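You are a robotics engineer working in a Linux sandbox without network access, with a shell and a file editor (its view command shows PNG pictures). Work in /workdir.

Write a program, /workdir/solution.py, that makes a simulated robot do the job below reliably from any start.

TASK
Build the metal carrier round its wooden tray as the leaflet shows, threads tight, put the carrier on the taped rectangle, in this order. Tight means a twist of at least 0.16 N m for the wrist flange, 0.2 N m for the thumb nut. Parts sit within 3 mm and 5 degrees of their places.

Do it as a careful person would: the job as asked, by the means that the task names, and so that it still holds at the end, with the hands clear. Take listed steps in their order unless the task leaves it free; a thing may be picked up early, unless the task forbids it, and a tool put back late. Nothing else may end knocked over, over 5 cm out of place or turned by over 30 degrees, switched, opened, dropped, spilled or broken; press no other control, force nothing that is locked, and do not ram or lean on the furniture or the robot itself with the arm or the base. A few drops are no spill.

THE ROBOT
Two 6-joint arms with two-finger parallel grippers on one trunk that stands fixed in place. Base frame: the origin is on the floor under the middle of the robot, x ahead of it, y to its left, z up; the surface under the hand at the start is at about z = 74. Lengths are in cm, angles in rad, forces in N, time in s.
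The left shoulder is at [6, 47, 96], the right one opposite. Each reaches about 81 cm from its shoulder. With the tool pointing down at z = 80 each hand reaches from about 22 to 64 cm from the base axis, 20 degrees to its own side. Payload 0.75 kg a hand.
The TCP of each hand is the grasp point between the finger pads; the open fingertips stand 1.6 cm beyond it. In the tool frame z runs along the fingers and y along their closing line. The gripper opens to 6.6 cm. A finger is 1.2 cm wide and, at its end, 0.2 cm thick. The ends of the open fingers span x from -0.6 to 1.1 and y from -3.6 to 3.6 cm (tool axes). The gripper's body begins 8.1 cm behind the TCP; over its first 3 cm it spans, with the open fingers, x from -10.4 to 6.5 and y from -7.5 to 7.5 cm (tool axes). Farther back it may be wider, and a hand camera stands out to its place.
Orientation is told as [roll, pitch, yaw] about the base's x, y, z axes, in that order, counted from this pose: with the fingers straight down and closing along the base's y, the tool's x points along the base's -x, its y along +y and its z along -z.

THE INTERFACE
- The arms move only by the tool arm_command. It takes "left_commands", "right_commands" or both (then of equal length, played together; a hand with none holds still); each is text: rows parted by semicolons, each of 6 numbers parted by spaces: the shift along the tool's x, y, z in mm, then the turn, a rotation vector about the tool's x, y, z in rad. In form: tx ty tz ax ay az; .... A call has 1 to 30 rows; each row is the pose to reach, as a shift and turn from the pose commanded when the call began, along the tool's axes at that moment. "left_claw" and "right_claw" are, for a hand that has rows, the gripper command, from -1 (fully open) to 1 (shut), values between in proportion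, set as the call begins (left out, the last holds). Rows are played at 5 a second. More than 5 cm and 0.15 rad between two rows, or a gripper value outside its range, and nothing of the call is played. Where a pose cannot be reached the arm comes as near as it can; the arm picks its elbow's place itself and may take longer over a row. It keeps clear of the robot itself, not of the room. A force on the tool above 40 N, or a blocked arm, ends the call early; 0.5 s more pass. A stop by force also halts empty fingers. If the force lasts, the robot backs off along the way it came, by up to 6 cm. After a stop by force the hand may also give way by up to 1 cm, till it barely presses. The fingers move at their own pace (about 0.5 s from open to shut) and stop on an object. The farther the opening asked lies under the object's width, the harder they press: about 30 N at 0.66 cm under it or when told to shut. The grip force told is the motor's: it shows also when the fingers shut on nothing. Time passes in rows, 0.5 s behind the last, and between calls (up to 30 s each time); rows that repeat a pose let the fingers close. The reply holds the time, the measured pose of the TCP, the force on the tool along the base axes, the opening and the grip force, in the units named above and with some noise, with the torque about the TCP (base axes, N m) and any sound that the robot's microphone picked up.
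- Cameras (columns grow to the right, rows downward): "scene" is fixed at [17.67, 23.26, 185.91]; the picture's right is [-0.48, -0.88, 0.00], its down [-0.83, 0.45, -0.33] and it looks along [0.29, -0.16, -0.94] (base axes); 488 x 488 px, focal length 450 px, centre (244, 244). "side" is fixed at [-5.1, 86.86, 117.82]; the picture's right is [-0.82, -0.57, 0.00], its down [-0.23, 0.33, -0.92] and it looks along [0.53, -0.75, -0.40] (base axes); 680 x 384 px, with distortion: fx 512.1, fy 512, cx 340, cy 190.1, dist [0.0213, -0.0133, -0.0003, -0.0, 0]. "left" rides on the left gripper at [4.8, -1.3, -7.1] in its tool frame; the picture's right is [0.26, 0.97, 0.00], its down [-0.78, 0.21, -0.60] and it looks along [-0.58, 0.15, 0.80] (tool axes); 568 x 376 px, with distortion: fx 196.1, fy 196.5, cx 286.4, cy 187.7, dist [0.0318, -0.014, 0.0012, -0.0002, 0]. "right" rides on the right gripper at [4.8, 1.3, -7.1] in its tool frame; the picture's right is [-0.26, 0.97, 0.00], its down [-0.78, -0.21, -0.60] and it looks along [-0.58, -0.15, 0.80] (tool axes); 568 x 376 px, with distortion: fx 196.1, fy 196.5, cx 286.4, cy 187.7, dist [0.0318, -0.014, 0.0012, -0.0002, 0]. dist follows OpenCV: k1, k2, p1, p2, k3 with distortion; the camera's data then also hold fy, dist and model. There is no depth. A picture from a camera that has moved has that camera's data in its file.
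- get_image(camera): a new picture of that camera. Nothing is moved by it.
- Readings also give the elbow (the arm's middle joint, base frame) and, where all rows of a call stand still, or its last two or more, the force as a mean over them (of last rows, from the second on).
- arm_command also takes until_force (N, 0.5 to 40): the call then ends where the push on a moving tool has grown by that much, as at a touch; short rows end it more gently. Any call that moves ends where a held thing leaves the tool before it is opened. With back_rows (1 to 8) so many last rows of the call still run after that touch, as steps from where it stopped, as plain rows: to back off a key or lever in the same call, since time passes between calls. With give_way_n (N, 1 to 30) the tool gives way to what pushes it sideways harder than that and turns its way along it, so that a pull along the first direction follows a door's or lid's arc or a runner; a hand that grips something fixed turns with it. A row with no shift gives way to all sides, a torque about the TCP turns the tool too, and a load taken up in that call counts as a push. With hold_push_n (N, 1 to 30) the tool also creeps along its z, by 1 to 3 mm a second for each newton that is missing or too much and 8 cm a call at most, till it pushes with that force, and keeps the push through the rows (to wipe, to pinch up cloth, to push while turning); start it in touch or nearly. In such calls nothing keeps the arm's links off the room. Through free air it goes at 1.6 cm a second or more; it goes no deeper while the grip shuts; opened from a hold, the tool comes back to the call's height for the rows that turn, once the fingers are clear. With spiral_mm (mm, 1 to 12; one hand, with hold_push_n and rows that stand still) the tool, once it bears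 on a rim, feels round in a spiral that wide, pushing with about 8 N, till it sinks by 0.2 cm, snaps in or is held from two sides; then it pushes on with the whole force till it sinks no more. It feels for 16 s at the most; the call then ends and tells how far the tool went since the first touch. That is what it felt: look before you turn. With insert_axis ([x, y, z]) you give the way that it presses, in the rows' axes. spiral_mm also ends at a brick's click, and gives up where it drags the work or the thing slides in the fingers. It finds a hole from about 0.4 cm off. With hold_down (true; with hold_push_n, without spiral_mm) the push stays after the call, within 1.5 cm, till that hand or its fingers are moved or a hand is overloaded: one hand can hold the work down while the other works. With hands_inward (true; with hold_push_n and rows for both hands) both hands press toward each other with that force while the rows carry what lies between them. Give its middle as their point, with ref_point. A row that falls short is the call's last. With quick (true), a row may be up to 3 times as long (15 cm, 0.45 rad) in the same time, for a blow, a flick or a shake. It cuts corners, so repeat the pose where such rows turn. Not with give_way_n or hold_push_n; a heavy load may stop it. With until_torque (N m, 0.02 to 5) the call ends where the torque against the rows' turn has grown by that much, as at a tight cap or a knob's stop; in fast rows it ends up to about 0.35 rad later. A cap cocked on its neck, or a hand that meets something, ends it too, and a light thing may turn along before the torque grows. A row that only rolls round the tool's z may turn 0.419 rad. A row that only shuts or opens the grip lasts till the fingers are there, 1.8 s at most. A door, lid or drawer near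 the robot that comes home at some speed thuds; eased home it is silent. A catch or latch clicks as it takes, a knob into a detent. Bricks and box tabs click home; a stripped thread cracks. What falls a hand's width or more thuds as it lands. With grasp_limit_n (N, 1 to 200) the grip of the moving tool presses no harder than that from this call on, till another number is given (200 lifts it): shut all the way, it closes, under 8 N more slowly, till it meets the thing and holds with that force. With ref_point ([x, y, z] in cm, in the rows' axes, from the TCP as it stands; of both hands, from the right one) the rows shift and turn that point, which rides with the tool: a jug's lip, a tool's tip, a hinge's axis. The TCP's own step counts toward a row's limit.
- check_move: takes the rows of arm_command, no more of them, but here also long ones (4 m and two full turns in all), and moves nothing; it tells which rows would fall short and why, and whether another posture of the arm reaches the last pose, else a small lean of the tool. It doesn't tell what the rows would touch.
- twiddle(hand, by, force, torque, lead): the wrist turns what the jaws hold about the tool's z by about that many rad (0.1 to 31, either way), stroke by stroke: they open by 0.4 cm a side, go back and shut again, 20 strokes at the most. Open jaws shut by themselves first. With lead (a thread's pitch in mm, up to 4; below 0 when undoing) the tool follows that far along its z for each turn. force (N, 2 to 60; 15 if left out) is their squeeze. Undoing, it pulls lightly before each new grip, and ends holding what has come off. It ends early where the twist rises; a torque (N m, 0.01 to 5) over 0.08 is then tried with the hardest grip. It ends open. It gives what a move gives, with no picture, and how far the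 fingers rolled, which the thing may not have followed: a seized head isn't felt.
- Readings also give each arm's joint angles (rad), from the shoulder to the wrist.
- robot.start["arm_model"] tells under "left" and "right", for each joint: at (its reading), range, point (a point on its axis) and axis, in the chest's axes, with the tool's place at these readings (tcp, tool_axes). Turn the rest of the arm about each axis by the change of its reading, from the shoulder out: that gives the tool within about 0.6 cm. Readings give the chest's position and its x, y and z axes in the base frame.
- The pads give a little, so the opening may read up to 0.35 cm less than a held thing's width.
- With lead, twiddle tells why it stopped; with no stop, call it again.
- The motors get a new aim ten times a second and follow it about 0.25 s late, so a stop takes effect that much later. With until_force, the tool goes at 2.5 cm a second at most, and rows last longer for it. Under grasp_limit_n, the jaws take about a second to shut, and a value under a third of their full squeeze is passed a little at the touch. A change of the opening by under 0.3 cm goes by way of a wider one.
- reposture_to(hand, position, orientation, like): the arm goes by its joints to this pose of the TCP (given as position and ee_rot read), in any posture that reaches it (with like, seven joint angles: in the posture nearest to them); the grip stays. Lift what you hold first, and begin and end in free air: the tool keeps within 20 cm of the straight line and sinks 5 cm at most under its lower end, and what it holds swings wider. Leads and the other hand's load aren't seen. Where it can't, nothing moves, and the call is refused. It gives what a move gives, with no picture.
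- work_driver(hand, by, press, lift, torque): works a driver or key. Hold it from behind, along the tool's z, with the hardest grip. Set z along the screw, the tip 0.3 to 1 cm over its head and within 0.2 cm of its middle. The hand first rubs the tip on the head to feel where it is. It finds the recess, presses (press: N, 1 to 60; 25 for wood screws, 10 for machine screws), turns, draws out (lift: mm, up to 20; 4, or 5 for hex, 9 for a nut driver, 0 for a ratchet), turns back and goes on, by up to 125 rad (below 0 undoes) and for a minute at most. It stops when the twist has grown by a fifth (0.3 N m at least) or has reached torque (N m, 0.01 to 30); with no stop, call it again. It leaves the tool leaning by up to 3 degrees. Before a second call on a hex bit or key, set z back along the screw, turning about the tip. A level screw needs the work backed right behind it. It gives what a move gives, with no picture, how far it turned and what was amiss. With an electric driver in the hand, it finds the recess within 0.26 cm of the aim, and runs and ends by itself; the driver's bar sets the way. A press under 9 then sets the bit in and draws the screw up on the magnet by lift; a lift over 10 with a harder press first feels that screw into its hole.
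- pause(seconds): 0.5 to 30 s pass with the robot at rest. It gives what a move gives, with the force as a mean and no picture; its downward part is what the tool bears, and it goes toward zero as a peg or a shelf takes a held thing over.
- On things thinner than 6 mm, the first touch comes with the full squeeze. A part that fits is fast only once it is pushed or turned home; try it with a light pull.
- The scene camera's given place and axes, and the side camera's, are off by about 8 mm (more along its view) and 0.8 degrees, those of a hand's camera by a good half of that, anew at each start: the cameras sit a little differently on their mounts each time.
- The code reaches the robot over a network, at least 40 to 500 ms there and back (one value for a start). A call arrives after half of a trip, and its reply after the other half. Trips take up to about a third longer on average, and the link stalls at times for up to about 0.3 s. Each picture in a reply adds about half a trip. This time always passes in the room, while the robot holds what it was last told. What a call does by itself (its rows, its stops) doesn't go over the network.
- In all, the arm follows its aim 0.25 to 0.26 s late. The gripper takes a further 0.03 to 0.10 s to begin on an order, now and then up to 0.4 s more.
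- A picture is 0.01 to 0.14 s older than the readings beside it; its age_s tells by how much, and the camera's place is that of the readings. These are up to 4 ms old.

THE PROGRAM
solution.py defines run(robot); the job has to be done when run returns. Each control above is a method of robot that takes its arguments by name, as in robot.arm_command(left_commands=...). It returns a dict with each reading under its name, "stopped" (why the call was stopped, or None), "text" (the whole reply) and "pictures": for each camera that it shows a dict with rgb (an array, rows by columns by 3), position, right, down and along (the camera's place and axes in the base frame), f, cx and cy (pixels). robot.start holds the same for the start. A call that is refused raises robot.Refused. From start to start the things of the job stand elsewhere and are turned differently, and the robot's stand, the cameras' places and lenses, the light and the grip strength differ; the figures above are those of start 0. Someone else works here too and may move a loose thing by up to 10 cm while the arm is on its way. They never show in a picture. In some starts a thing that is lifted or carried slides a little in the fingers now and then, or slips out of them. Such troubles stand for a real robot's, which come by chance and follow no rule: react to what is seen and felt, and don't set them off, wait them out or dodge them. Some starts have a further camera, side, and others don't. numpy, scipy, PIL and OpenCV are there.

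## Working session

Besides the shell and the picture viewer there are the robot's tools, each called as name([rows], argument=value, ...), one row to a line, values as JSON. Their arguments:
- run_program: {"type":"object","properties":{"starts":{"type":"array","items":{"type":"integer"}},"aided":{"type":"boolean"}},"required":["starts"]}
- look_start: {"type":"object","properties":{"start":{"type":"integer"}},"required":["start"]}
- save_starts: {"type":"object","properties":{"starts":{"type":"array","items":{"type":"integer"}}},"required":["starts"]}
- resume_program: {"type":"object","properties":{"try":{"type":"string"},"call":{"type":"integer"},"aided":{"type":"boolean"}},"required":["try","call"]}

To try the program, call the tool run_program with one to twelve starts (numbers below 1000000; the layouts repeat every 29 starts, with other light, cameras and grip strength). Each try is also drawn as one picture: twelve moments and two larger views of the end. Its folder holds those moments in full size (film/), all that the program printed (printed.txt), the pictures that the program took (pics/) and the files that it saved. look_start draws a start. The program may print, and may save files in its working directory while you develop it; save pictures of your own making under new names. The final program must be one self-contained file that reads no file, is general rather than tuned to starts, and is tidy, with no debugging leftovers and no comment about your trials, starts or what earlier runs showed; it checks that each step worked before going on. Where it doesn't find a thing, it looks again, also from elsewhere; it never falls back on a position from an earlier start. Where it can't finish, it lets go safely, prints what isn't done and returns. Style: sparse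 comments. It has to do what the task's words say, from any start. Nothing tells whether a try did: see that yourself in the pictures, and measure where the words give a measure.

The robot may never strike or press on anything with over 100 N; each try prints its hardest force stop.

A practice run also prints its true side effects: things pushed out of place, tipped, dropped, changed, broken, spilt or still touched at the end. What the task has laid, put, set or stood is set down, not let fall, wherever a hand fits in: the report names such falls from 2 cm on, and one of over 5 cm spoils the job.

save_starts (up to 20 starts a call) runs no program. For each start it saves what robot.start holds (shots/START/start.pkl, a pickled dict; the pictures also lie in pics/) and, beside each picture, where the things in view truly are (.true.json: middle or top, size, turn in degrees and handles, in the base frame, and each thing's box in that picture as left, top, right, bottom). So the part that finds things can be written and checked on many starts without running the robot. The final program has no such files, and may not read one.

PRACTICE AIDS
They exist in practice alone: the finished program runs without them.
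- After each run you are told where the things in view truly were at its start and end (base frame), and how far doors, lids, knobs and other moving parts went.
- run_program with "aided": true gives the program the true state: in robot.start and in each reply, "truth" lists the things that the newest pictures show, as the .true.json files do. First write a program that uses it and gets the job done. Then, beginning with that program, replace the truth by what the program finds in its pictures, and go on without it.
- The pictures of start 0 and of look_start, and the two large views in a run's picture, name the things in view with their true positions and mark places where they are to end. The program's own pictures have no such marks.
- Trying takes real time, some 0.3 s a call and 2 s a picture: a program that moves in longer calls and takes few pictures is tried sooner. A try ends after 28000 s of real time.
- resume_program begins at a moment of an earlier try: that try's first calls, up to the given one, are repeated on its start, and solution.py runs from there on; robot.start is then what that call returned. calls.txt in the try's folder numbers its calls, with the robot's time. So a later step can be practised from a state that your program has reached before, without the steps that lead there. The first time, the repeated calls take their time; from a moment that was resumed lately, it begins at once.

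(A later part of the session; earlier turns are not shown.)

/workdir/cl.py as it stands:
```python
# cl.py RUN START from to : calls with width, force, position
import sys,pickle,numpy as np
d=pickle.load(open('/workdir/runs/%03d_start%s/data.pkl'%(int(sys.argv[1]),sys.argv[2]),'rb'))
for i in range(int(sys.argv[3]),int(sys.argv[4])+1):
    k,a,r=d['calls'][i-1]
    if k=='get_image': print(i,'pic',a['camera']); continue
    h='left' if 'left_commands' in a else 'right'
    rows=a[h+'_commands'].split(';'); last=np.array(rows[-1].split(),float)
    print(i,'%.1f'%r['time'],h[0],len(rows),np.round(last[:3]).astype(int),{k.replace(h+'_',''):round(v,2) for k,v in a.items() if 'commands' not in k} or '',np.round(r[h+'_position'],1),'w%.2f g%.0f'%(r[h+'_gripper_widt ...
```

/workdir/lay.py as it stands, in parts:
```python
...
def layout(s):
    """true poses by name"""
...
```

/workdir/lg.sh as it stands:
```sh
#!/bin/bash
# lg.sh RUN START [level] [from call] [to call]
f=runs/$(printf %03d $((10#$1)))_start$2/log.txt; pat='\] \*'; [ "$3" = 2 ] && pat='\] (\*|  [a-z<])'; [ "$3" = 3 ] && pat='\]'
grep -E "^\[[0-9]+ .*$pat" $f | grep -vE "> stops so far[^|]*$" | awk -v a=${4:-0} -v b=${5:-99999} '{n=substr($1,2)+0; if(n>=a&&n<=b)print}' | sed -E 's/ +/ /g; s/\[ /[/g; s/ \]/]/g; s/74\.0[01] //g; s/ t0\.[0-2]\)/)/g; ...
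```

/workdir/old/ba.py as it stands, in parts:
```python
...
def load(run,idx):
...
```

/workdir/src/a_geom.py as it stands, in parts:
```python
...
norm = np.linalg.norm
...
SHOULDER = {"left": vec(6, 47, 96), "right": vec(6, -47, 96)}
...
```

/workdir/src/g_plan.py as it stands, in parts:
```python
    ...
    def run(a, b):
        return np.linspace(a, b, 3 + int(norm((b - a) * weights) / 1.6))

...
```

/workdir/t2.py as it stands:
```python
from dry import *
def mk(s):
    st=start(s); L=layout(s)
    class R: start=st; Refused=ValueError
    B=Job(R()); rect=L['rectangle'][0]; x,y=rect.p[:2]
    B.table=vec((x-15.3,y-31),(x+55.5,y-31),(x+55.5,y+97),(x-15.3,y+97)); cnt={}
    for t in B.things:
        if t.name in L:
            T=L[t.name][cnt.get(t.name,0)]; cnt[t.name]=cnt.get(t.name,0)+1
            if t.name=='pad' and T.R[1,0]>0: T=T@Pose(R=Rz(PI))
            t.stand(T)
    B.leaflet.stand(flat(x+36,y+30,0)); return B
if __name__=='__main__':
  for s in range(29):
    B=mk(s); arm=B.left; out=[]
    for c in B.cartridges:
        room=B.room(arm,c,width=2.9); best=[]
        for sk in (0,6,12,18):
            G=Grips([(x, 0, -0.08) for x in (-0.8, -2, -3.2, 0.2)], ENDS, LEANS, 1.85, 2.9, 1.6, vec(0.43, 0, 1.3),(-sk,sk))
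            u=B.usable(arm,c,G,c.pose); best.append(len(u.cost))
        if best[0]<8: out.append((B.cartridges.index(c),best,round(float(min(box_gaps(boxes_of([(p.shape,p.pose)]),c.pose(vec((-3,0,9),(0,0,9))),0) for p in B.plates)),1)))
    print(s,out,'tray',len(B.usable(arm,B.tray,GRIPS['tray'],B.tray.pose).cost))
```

```bash
cd /workdir && cat src/d_vision.py | sed -n 60,215p; python - <<'E'
from t2 import *
out=[]
for s in range(29):
    L=layout(s); p=L['head'][0].p
    out.append('%d:%.0f'%(s,min(norm((p-v)[:2]) for v in SHOULDER.values())))
print(' '.join(out))
E
W=150 ./lg.sh 14 9 1 | tail -22
```

```text
    def colours(self):
        """How much each pixel has of each colour, with the table's green as the white balance."""
        r, g, b = cv2.split(self.smooth + 5)
        u, v, light = np.log(r / g), np.log(b / g), (r + g + b) / 3
        green = (u + v < -0.28) & (np.abs(u - v) < 0.36) & (g > 55)
        level = 105.0
        if green.sum() > 2000:
            u, v, level = u - np.median(u[green]) - 0.25, v - np.median(v[green]) - 0.18, np.median(light[green])
        out = np.zeros((10,) + u.shape, np.float32)
        out[TAPE] = ramp(-v, 0.4, 0.65) * ramp(u, 0.24, 0.14)
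        fringe = ramp(-v, 0.15, 0.25) * ramp(u + 0.4 * v, -0.18, -0.26)
        out[DARK] = ramp(light / level, 0.8, 0.55)
        out[GROUND] = np.maximum(ramp(np.hypot(u + 0.25, v + 0.18), 0.19, 0.09), np.maximum(out[TAPE], fringe))
        out[RED] = ramp(u, 0.3, 0.55) * ramp(v, -0.5, -0.3)
        out[WARM] = ramp(u - v, 0.15, 0.4) * ramp(u, -0.04, 0.1) * (1 - out[RED])
        out[BLUE] = ramp(v - u, 0.2, 0.5)
        out[GREY] = ramp(np.hypot(u, v), 0.26, 0.14) * ramp(light / level, 0.5, 0.7)
        out[WHITE] = out[GREY] * ramp(light / level, 1.1, 1.4)
        out[BRASS] = np.max([out[WARM], out[TAPE], 0.8 * ramp(u, -0.16, -0.06) * ramp(light / level, 1.1, 1.4)], 0)
        out[OTHER] = 1 - out[GROUND]
        return out


def unhidden(view, pts, others):
    """Which points of the camera's frame are in the picture with nothing before them."""
    seen = (pts[:, 2] > 2) & view.inside(view.project(pts))
    for shape, rel, margin in others:
        back = rel.inv
        seen[seen] = ~shape.hides(back.p, back(pts[seen]), margin)
    return seen


def visible(view, shape, rel, others, px=4.0):
    """Place, direction and weight of the edge points that show of a shape at pose rel in the camera's frame."""
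    step = 0.1 * 1.5 ** round(np.log(max(px * max(norm(rel.p), 9) / view.f[0], 0.1) / 0.1) / np.log(1.5))
    E = shape.edges(rel.inv.p, round(step, 3))
    return E[unhidden(view, rel(E[:, :3]), [*others, (shape, rel, -0.02)])]


def normals(view, E, rel):
    P = rel(E[:, :3])
    uv = view.project(P)
    t = (view.project(P + 0.01 * E[:, 3:6] @ rel.R.T) - uv) / 0.01
    w = E[:, 6] * np.minimum(norm(t, axis=1) * P[:, 2] / view.f[0], 1)
    t = unit(t)
    return P, uv, np.c_[-t[:, 1], t[:, 0]], w


def slopes(view, P, n, origin):
    """How far each point moves along its normal in the picture as its body is nudged."""
    uv = view.project(P)
    g = np.stack([np.sum((view.project(P + 0.01 * e) - uv) * n, 1) / 0.01 for e in I3], 1)
    return np.c_[g, np.cross(P - origin, g)]


def matches(view, E, rel, sigma):
    """Soft matches to the picture's edges: residuals in pixels, weights, slopes, and the share matched."""
    P, uv, n, w = normals(view, E, rel)
    reach = int(2.5 * sigma + 2)
    s = np.arange(-reach, reach + 0.01, 0.5)
    at = uv[:, None, None] + s[:, None, None] * n[:, None, None] + vec(-1.5, 0, 1.5)[:, None] * (n[:, ::-1] * (1, -1))[:, None, None]
    at = at.reshape(len(E), -1, 2).astype(np.float32)
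    F = cv2.remap(view.feat, at, None, cv2.INTER_LINEAR, borderMode=cv2.BORDER_REPLICATE)
    F = F.reshape(len(E), len(s), 3, 3).mean(2)
    g = norm(F[:, 2:] - F[:, :-2], axis=2)
    a, b, c = g[:, :-2], g[:, 1:-1], g[:, 2:]
    peak = (b >= a) & (b > c)
    off = s[2:-2] + 0.25 * np.where(peak, (a - c) / np.minimum(a - 2 * b + c, -1e-9), 0)
    p = peak * b ** 2 / (b ** 2 + 0.05 ** 2) * (0.5 + np.minimum(b, 0.4) / 0.8) * np.exp(-0.5 * (off / sigma) ** 2)
    total = p.sum(1)
    share = w @ np.minimum(p.max(1) / 0.5, 1) / (w.sum() + 1e-9)
    return (p * off).sum(1) / (total + 1e-9), w * total / (total + 0.12), slopes(view, P, n, rel.p), share


def tint(view, spots, rels, maps=None):
    """How well the colours of the picture suit the spots, for each of the poses."""
    if not len(spots):
        return np.full(rels.p.shape[:-1], 0.5)
    maps = view.colours if maps is None else maps
    return view.pick(maps, spots[:, 3].astype(int), view.project(rels(spots[:, :3])), 0.4) @ spots[:, 4] / spots[:, 4].sum()


def peaks(points, scores, apart, count):
    """Indices of the best scores that lie apart from each other."""
    out, scores = [], scores.copy()
    while len(out) < count and scores.max() > -np.inf:
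        out.append(scores.argmax())
        scores[np.abs(points - points[out[-1]]).max(1) < apart] = -np.inf
    return out


def rough_poses(view, E, spots, rel, root):
    """Searches the poses that root allows, from coarse to fine; gives the best few, in units of root."""
    E = E[::1 + len(E) // 140]
    P, _, n, w = normals(view, E, rel)
    J = slopes(view, P, n, rel.p) @ root
    power, axes = np.linalg.eigh(2 * J.T @ (J * w[:, None]) / w.sum())
    scale = np.sqrt(np.maximum(power, 1e-6))
    layer = np.round(np.arctan2(n[:, 1], n[:, 0]) * 12 / PI).astype(int) % 12
    kept, reach = np.zeros((1, 6)), 2.6 * scale
    for size, count in ((12, 14), (6, 8), (3, 3)):
        steps = np.floor(reach / size + 0.4)
        if size > 3 and len(kept) * np.prod(2 * np.floor(2 * reach / size + 0.4) + 1) < 5000:
            continue
        stride = size * max(1.0, (len(kept) * np.prod(2 * steps + 1) / 12000) ** 0.3)
        near = grid(*(stride * np.arange(-k, k + 1) for k in np.floor(reach / stride + 0.4)))
        tried = (kept[:, None] + near).reshape(-1, 6)
        Z = (tried / scale) @ axes.T
        rels = rel.nudged(Z @ root.T)
        score = view.pick(view.soften("oriented", size), layer, view.project(rels(E[:, :3])), 0.2) @ w / w.sum()
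        score += 0.4 * tint(view, spots, rels) - 0.006 * (Z * Z).sum(1)
        kept, reach = tried[peaks(tried, score, 1.5 * size, count)], np.minimum(reach, 0.6 * stride)
    return (kept / scale) @ axes.T


class Fit:
    """The pose of a shape in the camera's frame, fitted to the picture from a guess with a covariance."""

    def __init__(self, view, shape, guess, cov, others=()):
        self.rel, self.share, self.tint, self.seen, self.part, self.score = guess, 0.0, 0.0, 0.0, 0.0, -1.0
        E = visible(view, shape, guess, others, 5.0)
        if E[:, 6].sum() < 3:
            return
        root = np.linalg.cholesky(cov)
        spots = shape.spots[unhidden(view, guess(shape.spots[:, :3]), others)]
        tries = [self.refine(view, shape, guess, root, z, others, spots, (2.5, 2, 1.5))
                 for z in rough_poses(view, E, spots, guess, root)]
        z = max(tries, key=lambda t: t[0])[1]
        self.score, z = self.refine(view, shape, guess, root, z, others, spots, (1.2, 1, 1))
        self.off = norm(z)
        E = shape.edges(self.rel.inv.p, 0.506)
        E = E[~shape.hides(self.rel.inv.p, E[:, :3], -0.02)]
        self.part = E[unhidden(view, self.rel(E[:, :3]), others), 6].sum() / (E[:, 6].sum() + 1e-9)

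    def refine(self, view, shape, guess, root, z, others, spots, sigmas):
        self.rel = guess.nudged(root @ z)
        E = visible(view, shape, self.rel, others, 3.5)
        self.seen = E[:, 6].sum()
        if self.seen < 3:
            return -1.0, z
        for sigma in sigmas:
            r, w, J, self.share = matches(view, E, self.rel, sigma)
            w = w * 0.6 / sigma ** 2
            self.info, self.pull = J.T @ (J * w[:, None]), J.T @ (w * r)
            self.at = self.rel
            z = z + np.linalg.solve(root.T @ self.info @ root + np.eye(6), root.T @ self.pull - z)
            self.rel = guess.nudged(root @ z)
        self.tint = float(tint(view, spots, self.rel))
        return self.share + 0.4 * self.tint - 0.006 * z @ z, z

    def verdict(self):
        """The pose by the picture alone, and its weight."""
        rel = self.at.nudged(np.linalg.solve(self.info + spread(0.5, 0.5, 0.5, 8, 8, 8), self.pull))
        noise = lever(rel.p) @ spread(*[0.03] * 3, *[0.0012] * 3) @ lever(rel.p).T
        noise += spread(0.02, 0.02, 0.003 * norm(rel.p), *[0.003] * 3)
        return rel, np.linalg.solve(np.eye(6) + self.info @ noise, self.info)
0:59 1:54 2:56 3:44 4:49 5:60 6:48 7:66 8:53 9:59 10:57 11:36 12:56 13:36 14:32 15:36 16:56 17:59 18:57 19:67 20:69 21:54 22:61 23:42 24:58 25:52 26:46 27:51 28:57
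[233 505s p69] * take left cartridge (47.33 35.99 75.37 y-101.5) lean0 skew0 cost0.0
[255 551s p75] * installed cartridge [-0.36 -0.20 0.22|0.0 -1.3 0.1] T[-0.14 3.4 1.7] y-87 t91
[255 551s p75] * take left cartridge (37.37 38.03 75.36 y-101.5) lean15 skew0 cost0.2
[302 658s p83] * installed cartridge [-0.20 -0.24 0.13|0.0 1.7 -0.9] T[-0.21 6.72 1.7] y91 t91
[302 658s p83] * STEP 5 the side plates
[302 658s p83] * take left plate (60.24 35.04 75.00 y12.9) lean-15 skew0 cost1.5
[346 746s p95] * installed plate [0.26 -0.06 0.07|-0.0 -1.0 -0.4] T[-8.13 -0.06 7.9] y-180 t0
[346 746s p95] * take left plate (65.06 36.12 75.00 y13.0) lean-30 skew0 cost6.0
[381 812s p105] * installed plate [-0.01 0.06 0.01|0.3 -0.1 -0.1] T[8.06 -0.13 7.9] y-180 t0
[381 812s p105] * STEP 6 the head
[381 812s p105] * take right head (64.57 -46.89 y-2.9) lean-15 skew0 cost0.4
[399 853s p109] * set_down head (47.00 -9.50 y-30.0) -> (47.03 -9.34 74.06 y-30.1)
[399 853s p109] * take left head (47.03 -9.34 74.06 y-30.1) lean45 skew0 cost2.9
[413 889s p111] * TROUBLE the left arm is held up go<travel<bring<install<persist
[417 898s p111] * TROUBLE the left arm is held up go<travel<bring<install<persist
[421 905s p111] * TROUBLE the left arm is held up go<travel<bring<install<persist
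[425 913s p111] * TROUBLE the left arm is held up go<travel<bring<install<persist
[429 922s p111] * TROUBLE the left arm is held up go<travel<bring<install<persist
[519 1098s p133] * installed head [-0.09 0.06 0.08|-0.3 -0.2 -0.0] T[-0.07 0.08 17.7] y179 t0
[519 1098s p133] * STEP 7 the thumb nuts
[519 1098s p133] * take left nut (33.70 -5.43 y0.1) lean25 skew0 cost0.5
[523 1111s p134] * TROUBLE the nut is not where it should be measure<come_to<grasp<take<relay<<genexpr><fetch<install<persist
```

```bash
cd /workdir && for s in 1 3 11; do W=130 ./lg.sh 14 $s 1 | grep -E "TROUBLE|wrench|screwed|STEP" | tail -32 | grep -E "TROUBLE|wrench" ; echo; done
```

```text
[454 995s p113] * TROUBLE the plate does not go into its place insert<install<persist
[700 1498s p179] * TROUBLE the plate does not sit right inspect<install<persist
[995 2164s p239] * TROUBLE the fingers do not get round the nut come_to<poise<wrench<tighten<persist
[1019 2211s p240] * wrench nut 0.31 True T[-9.7 -0.04 16.9] y-99 t0 H17.7 t0
[1032 2238s p242] * wrench nut 0.29 True T[9.73 0.07 16.9] y3 t0 H17.7 t0
[1122 2440s p260] * TROUBLE the fingers do not get round the flange come_to<poise<wrench<tighten<persist
[1138 2469s p261] * wrench flange 0.34 True T[-0.05 0.01 20.6] y-15 t0 H17.7 t0

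[677 1179s p162] * TROUBLE the fingers do not get round the nut come_to<poise<wrench<tighten<persist
[696 1204s p163] * wrench nut 0.25 True T[-9.74 -0.02 16.9] y142 t0 H17.7 t0
[712 1227s p165] * wrench nut 0.27 True T[9.67 -0.04 16.9] y-159 t0 H17.7 t0
[813 1407s p183] * TROUBLE the fingers do not get round the flange come_to<poise<wrench<tighten<persist
[835 1437s p185] * wrench flange 0.54 True T[0.04 0.03 20.6] y4 t0 H17.7 t0
[869 1492s p193] * TROUBLE the head is not where it should be measure<sight<align<insert<install<persist

[51 110s p20] * TROUBLE the fingers miss the tray grasp<take<fetch<install<persist
[61 121s p22] * TROUBLE the fingers miss the tray grasp<take<fetch<install<persist
[377 691s p103] * TROUBLE the carrier is not where it should be measure<sight<align<insert<install<persist
[668 1232s p150] * wrench nut 0.16 True T[-9.69 0.09 16.9] y104 t0 H17.7 t0
[691 1264s p152] * wrench nut 0.33 True T[-9.63 -0.02 16.9] y105 t0 H17.7 t0
[709 1295s p154] * wrench nut 0.29 True T[9.68 0.04 16.9] y67 t0 H17.7 t0
[713 1303s p156] * TROUBLE the flange is not where it should be measure<come_to<grasp<take<relay<<genexpr><fetch<install<persist
[804 1465s p176] * TROUBLE the fingers do not get round the flange come_to<poise<wrench<tighten<persist
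[825 1496s p177] * wrench flange 0.33 True T[-0.07 0.08 20.6] y-157 t0 H17.7 t0
[856 1554s p186] * TROUBLE the head is not where it should be measure<sight<align<insert<install<persist
```

```bash
cd /workdir && W=170 ./lg.sh 14 3 3 808 818; python cl.py 14 3 805 820; W=170 ./lg.sh 14 3 3 673 678;  python cl.py 14 3 672 678; W=200 ./lg.sh 14 3 3 867 871; W=200 ./lg.sh 14 11 3 44 52; python cl.py 14 11 45 52;  W=200 ./lg.sh 14 11 3 375 377
```

```text
[811 1403s p183] settle False 3 [0.36 0.20 0.46|-0.2 -0.1 0.5]
[813 1407s p183] * TROUBLE the fingers do not get round the flange come_to<poise<wrench<tighten<persist
[816 1410s p184] 183 left carrier sh0.42 ti0.69 pa0.08 off1.0 d [0.02 0.05 -0.02] [0. 0. -1.1]
[816 1410s p184] 183 left carrier sh0.80 ti1.00 pa0.10 off2.5 d [-0.15 0.11 -0.] [0.1 0. -13.8]
[816 1410s p184] 183 left head sh0.33 ti0.46 pa0.51 off0.6 d [-0.01 -0.04 0.02] [0.2 0. 0.]
[816 1410s p184] 183 left head sh0.34 ti0.43 pa0.48 off0.5 d [-0.01 -0.04 0.04] [0.4 -0. 0.]
[816 1410s p184] 183 left flange sh0.85 ti0.72 pa1.00 off0.2 d [-0. 0.01 -0.02] [-0. 0. 0.1]
[818 1411s p185] 184 left carrier sh0.38 ti0.76 pa0.07 off1.3 d [0.06 -0.01 0.] [-0. -0. -1.5]
[818 1411s p185] 184 left carrier sh0.66 ti1.00 pa0.10 off2.4 d [0.14 0.1 0.06] [0. -0. -12.4]
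[818 1411s p185] 184 left head sh0.34 ti0.52 pa0.51 off0.6 d [0.02 0.01 -0.03] [-0.1 0.1 -0.]
[818 1411s p185] 184 left head sh0.35 ti0.52 pa0.51 off0.6 d [0.01 0.01 -0.03] [-0.2 0.3 -0.1]
[818 1411s p185] 184 left flange sh0.84 ti0.76 pa1.00 off0.2 d [0.03 -0. -0.02] [-0. 0. 0.]
805 1395.9 l 8 [  0  -1 -43]  [ 39.2  12.7 100.2] w5.20 g0 [-2  1 -8]  
806 1398.6 l 10 [-1  5 21]  [ 39.6  12.7 100.1] w5.20 g0 [0 0 3]  
807 pic left
808 1400.5 l 5 [-1  1 12]  [39.7 12.9 99.1] w5.20 g0 [ 3 -3  5]  
809 1401.5 l 2 [-1 -1  0]  [39.7 12.8 98.8] w5.20 g0 [-8  7 -2]  
810 1402.5 l 2 [-2  0  1]  [39.9 12.9 98.6] w5.20 g0 [-9  9 -4]  
811 1403.4 l 2 [0 0 0]  [40.  12.9 98.6] w5.20 g0 [-12  11  -5]  
812 1405.4 l 7 [ 0  1 25]  [40.3 12.9 96.6] w5.20 g0 [ 4 -3  6]  
813 1406.6 l 3 [ 1 -1  0]  [40.2 12.9 96.5] w5.20 g0 [ 4 -4  5]  
814 1408.5 l 7 [ -9   1 -53]  [40.8 13.1 99.6] w5.20 g0 [-2  2 -7]  
815 1409.7 l 3 [ 9  2 22]  [40.1 12.9 99.4] w5.20 g0 [1 0 3]  
816 pic left
817 1411.3 l 3 [ 2 -3 10]  [40.  12.7 98.7] w5.20 g0 [ 2 -2  6]  
818 pic left
819 1412.8 l 2 [1 0 2]  [39.8 12.7 98.3] w5.20 g0 [-1  2  1]  
820 1413.7 l 2 [ 0  2 -9]  [39.8 12.7 97.9] w5.20 g0 [ 10 -11   3]  
[673 1173s p162] 161 left carrier sh0.84 ti1.00 pa0.05 off0.8 d [0.14 0.08 0.] [0. -0.1 0.3]
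[673 1173s p162] 161 left head sh0.90 ti0.81 pa0.29 off1.9 d [-0.06 -0.11 -0.1] [0. 0. 0.2]
[673 1173s p162] 161 left nut sh0.89 ti0.83 pa0.90 off0.4 d [-0.04 0.05 0.] [0. -0. -0.]
[675 1176s p162] settle True 1 [-0.01 0.08 0.37|-0.3 -0.4 1.1]
[677 1179s p162] * TROUBLE the fingers do not get round the nut come_to<poise<wrench<tighten<persist
672 1173.2 l 16 [-5  1 25]  [47.6 19.  95.7] w3.31 g0 [-1  0  3]  
673 pic left
674 1175.1 l 5 [-1  1 13]  [47.6 19.  94.4] w3.31 g0 [ 4 -3  5]  
675 1176.1 l 2 [-1  0  1]  [47.5 19.  94. ] w3.31 g0 [-11   6  -2]  
676 1177.8 l 6 [ 2 -1 19]  [47.8 18.9 92.5] w3.31 g0 [ 2 -2  4]  
677 1179.0 l 3 [ -1  -1 -20]  [47.8 18.8 92.6] w3.31 g0 [ 16 -11   2]  
678 1180.8 l 6 [ -5  -5 -36]  [48.  18.7 95.6] w3.31 g0 [-2  2 -8]  
[867 1487s p192] 191 left coupler sh0.82 ti1.00 pa0.74 off1.5 d [0.09 0.09 0.04] [0.4 0. 0.]
[867 1487s p192] 191 left coupler sh0.82 ti1.00 pa0.74 off1.2 d [0.08 0.09 0.64] [0.7 0.3 0.]
[867 1487s p192] taken w1.38 F[-3. -0. -8.] inhand [0.27 -0.02 0.11] T[-12.18 -10.89 5.4] y-74 t1
[869 1492s p193] 192 left carrier sh0.31 ti0.97 pa0.09 off1.4 d [0.19 0.26 0.01] [0. -0. -0.8]
[869 1492s p193] 192 left carrier sh0.41 ti0.83 pa0.09 off1.9 d [-1.5 -0.34 -0.01] [-0.1 -0.1 -7.4]
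[869 1492s p193] 192 left head sh0.34 ti0.77 pa0.73 off1.1 d [-0.05 0.02 -0.05] [-0. -0. 0.1]
[869 1492s p193] 192 left head sh0.34 ti0.78 pa0.74 off0.9 d [-0.07 0.02 -0.1] [-0. 0.2 0.2]
[869 1492s p193] 192 left coupler sh0.75 ti0.92 pa0.73 off0.9 d [0.03 0.04 -0.01] [-0.2 0.1 0.]
[869 1492s p193] 192 left coupler sh0.75 ti0.92 pa0.73 off1.0 d [0.02 0.04 0.58] [-0.4 0.4 0.]
[869 1492s p193] * TROUBLE the head is not where it should be measure<sight<align<insert<install<persist
[871 1497s p194] 193 right carrier sh0.50 ti0.60 pa0.33 off1.0 d [0.12 0.23 0.] [0. -0.1 -0.5]
[871 1497s p194] 193 right carrier sh0.74 ti0.72 pa0.31 off3.4 d [-0.61 0.59 -0.06] [-0.1 0.1 -18.3]
[47 104s p20] 19 left tray sh0.81 ti1.00 pa0.49 off1.9 d [0.02 0.03 -0.] [0.3 -0. 0.3]
[48 105s p20] settle True 0 [-0.03 -0.01 -0.11|0.2 0.2 0.1]
[50 108s p20] settle True 1 [-0.02 0.06 -0.02|0.2 0.2 0.1]
[51 110s p20] * TROUBLE the fingers miss the tray grasp<take<fetch<install<persist
45 102.6 l 30 [-206   45   73]  [27.7 14.4 79.3] w1.41 g0 [ 2 -1  5]  
46 103.8 l 3 [5 5 5]  [27.1 13.8 78.9] w1.41 g0 [ 2 -1  6]  
47 pic left
48 105.4 l 3 [-2  1 10]  [27.1 13.9 77.8] w1.41 g0 [0 0 4]  
49 107.0 l 5 [-4  0 13]  [27.1 13.8 76.5] w1.41 g0 [ 2 -2  5]  
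50 108.1 l 2 [ 6 -3 -6]  [27.1 14.  76.5] w1.41 g0 [-3  3 -2]  
51 109.7 l 5 [ 0 -1  0] {'grasp_limit_n': 200, 'claw': 1.0} [27.1 13.9 76.5] w0.89 g30 [-2  1  2]  
52 111.0 l 3 [0 0 0] {'claw': 0.58} [27.1 13.9 76.5] w1.39 g0 [-1  0 -1]  
[375 691s p101] watch 1 dist 23 [-0.76 -0.29 0.58]
[377 691s p103] 101 right carrier sh0.92 ti0.50 pa0.02 off0.3 d [0.06 0.01 0.] [-0. -0. 0.1]
[377 691s p103] 101 right head sh0.84 ti0.80 pa0.66 off1.6 d [-0.03 0.14 0.] [-0.8 -0.2 -0.2]
[377 691s p103] 101 right head sh0.84 ti0.77 pa0.66 off1.2 d [-0.01 0.2 0.57] [-0.8 -0.6 -0.3]
[377 691s p103] 102 left carrier sh0.97 ti1.00 pa0.02 off0.8 d [0.21 -0.01 -0.] [0. -0. 0.1]
[377 691s p103] 102 left head sh0.67 ti0.82 pa0.72 off1.6 d [0.06 -0.12 0.03] [0.3 -0.1 0.3]
[377 691s p103] 102 left head sh0.69 ti0.85 pa0.70 off1.1 d [0.01 -0.16 0.62] [0.6 0.8 -0.3]
[377 691s p103] * TROUBLE the carrier is not where it should be measure<sight<align<insert<install<persist
```

```bash
cd /workdir && for s in 7 10; do grep -n "40 N\|force" runs/014_start$s/log.txt | head -4 | cut -c1-220; done; python - <<'E'
import pickle,numpy as np,subprocess
for s in (7,10):
    d=pickle.load(open('/workdir/runs/014_start%d/data.pkl'%s,'rb'))
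    ns=[i+1 for i,(k,a,r) in enumerate(d['calls']) if r.get('stopped') and 'left_claw' in a and 'N' in r['stopped']][:2]
    for n in ns:
        print(subprocess.run('python cl.py 14 %d %d %d'%(s,n-3,n+1),shell=True,capture_output=True,text=True).stdout, d['calls'][n-1][2]['stopped'])
        for m in (n-1,n):
            r=d['calls'][m-1][2]; p=np.array(r['left_position']); t=min([t for t in r['truth'] if 'cartr' in t['name']],key=lambda t:np.linalg.norm(p-t['centre'])); print(t['centre'],t['yaw'],r['left_ee_rot'])
E
```

```text
149:[143 291s p52]   <arm_command> stops so far: 1, the hardest at 40 N | stopped in row 2 (left hand): the force on the tool passed its limit at 40 N (the readings are from after the stop); the commanded pose is now the
151:[144 293s p52]   <arm_command> stops so far: 1, the hardest at 40 N
153:[145 295s p52]   <arm_command> stops so far: 1, the hardest at 40 N
154:[146 296s p52]   <arm_command> stops so far: 1, the hardest at 40 N
333:[351 669s p101]   <arm_command> stops so far: 1, the hardest at 40 N | stopped in row 2 (left hand): the force on the tool passed its limit at 40 N (the readings are from after the stop); the commanded pose is now th
334:[352 672s p101]   <arm_command> stops so far: 1, the hardest at 40 N
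338:[354 677s p102]   <arm_command> stops so far: 1, the hardest at 40 N
344:[356 679s p103]   <arm_command> stops so far: 1, the hardest at 40 N
140 287.4 l 3 [ 1 -5 11]  [39.  39.2 78.3] w2.93 g0 [1 0 4]  
141 289.1 l 5 [ 1  1 16]  [39.1 39.3 76.7] w2.90 g0 [ 0  0 10]  
142 290.2 l 2 [ 0  3 -1]  [39.1 39.3 76.7] w2.89 g0 [-6  2 14]  
143 291.2 l 5 [ 0  2 -7] {'grasp_limit_n': 200, 'claw': 1.0} [39.2 39.3 76.8] w2.31 g0 [-1  1  0] stopped in row 2 (left hand): the force on the tool passed its limit a 
144 293.2 l 6 [ -3   7 -39]  [39.4 39.2 79.8] w2.33 g0 [-1  0 -8]  
 stopped in row 2 (left hand): the force on the tool passed its limit at 40 N (the readings are from after the stop); the commanded pose is now the measured one
[39.2, 39.4, 75.4] -2.0 [-0.053, -0.023, -1.635]
[39.2, 39.4, 75.4] -3.0 [-0.043, -0.019, -1.637]
274 531.1 l 3 [ 2  3 15]  [32.4 39.9 78.2] w2.80 g0 [-7  1  5]  
275 532.8 l 5 [ 0 -5 18]  [32.5 39.9 76.8] w2.80 g0 [ 1 -1 11]  
276 534.0 l 2 [ 0  4 -1]  [32.5 39.9 76.8] w2.80 g0 [-2  0 16]  
277 534.9 l 5 [-1  2 -5] {'grasp_limit_n': 200, 'claw': 1.0} [32.4 39.9 76.7] w1.76 g26 [-4  0  6] stopped in row 2 (left hand): the force on the tool passed its limit a 
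278 537.7 l 10 [ -4   6 -48]  [32.7 39.8 80.8] w1.83 g0 [-2  0 -8]  
 stopped in row 2 (left hand): the force on the tool passed its limit at 40 N (the readings are from after the stop); the commanded pose is now the measured one
[32.5, 40.0, 75.4] -3.0 [-0.051, -0.017, -1.629]
[32.5, 40.0, 75.4] -4.0 [-0.049, -0.014, -1.628]
348 665.1 l 3 [ 3 -3 18]  [29.9 39.8 78.2] w2.77 g0 [ 4 -2  6]  
349 666.7 l 5 [ 1  1 16]  [30.  40.  76.8] w2.80 g1 [ 2  2 17]  
350 667.8 l 2 [-1  4 -1]  [30.  40.  76.8] w2.81 g2 [-10   3  17]  
351 668.7 l 5 [-1  2 -6] {'grasp_limit_n': 200, 'claw': 1.0} [30.  40.  76.8] w2.06 g0 [0 2 1] stopped in row 2 (left hand): the force on the tool passed its limit a 
352 671.5 l 11 [ -7   6 -47]  [30.1 39.6 80.8] w2.14 g0 [ -2   0 -10]  
 stopped in row 2 (left hand): the force on the tool passed its limit at 40 N (the readings are from after the stop); the commanded pose is now the measured one
[29.8, 40.0, 75.4] 1.0 [-0.04, -0.03, -1.457]
[29.9, 40.0, 75.4] 0.0 [-0.04, -0.026, -1.459]
```

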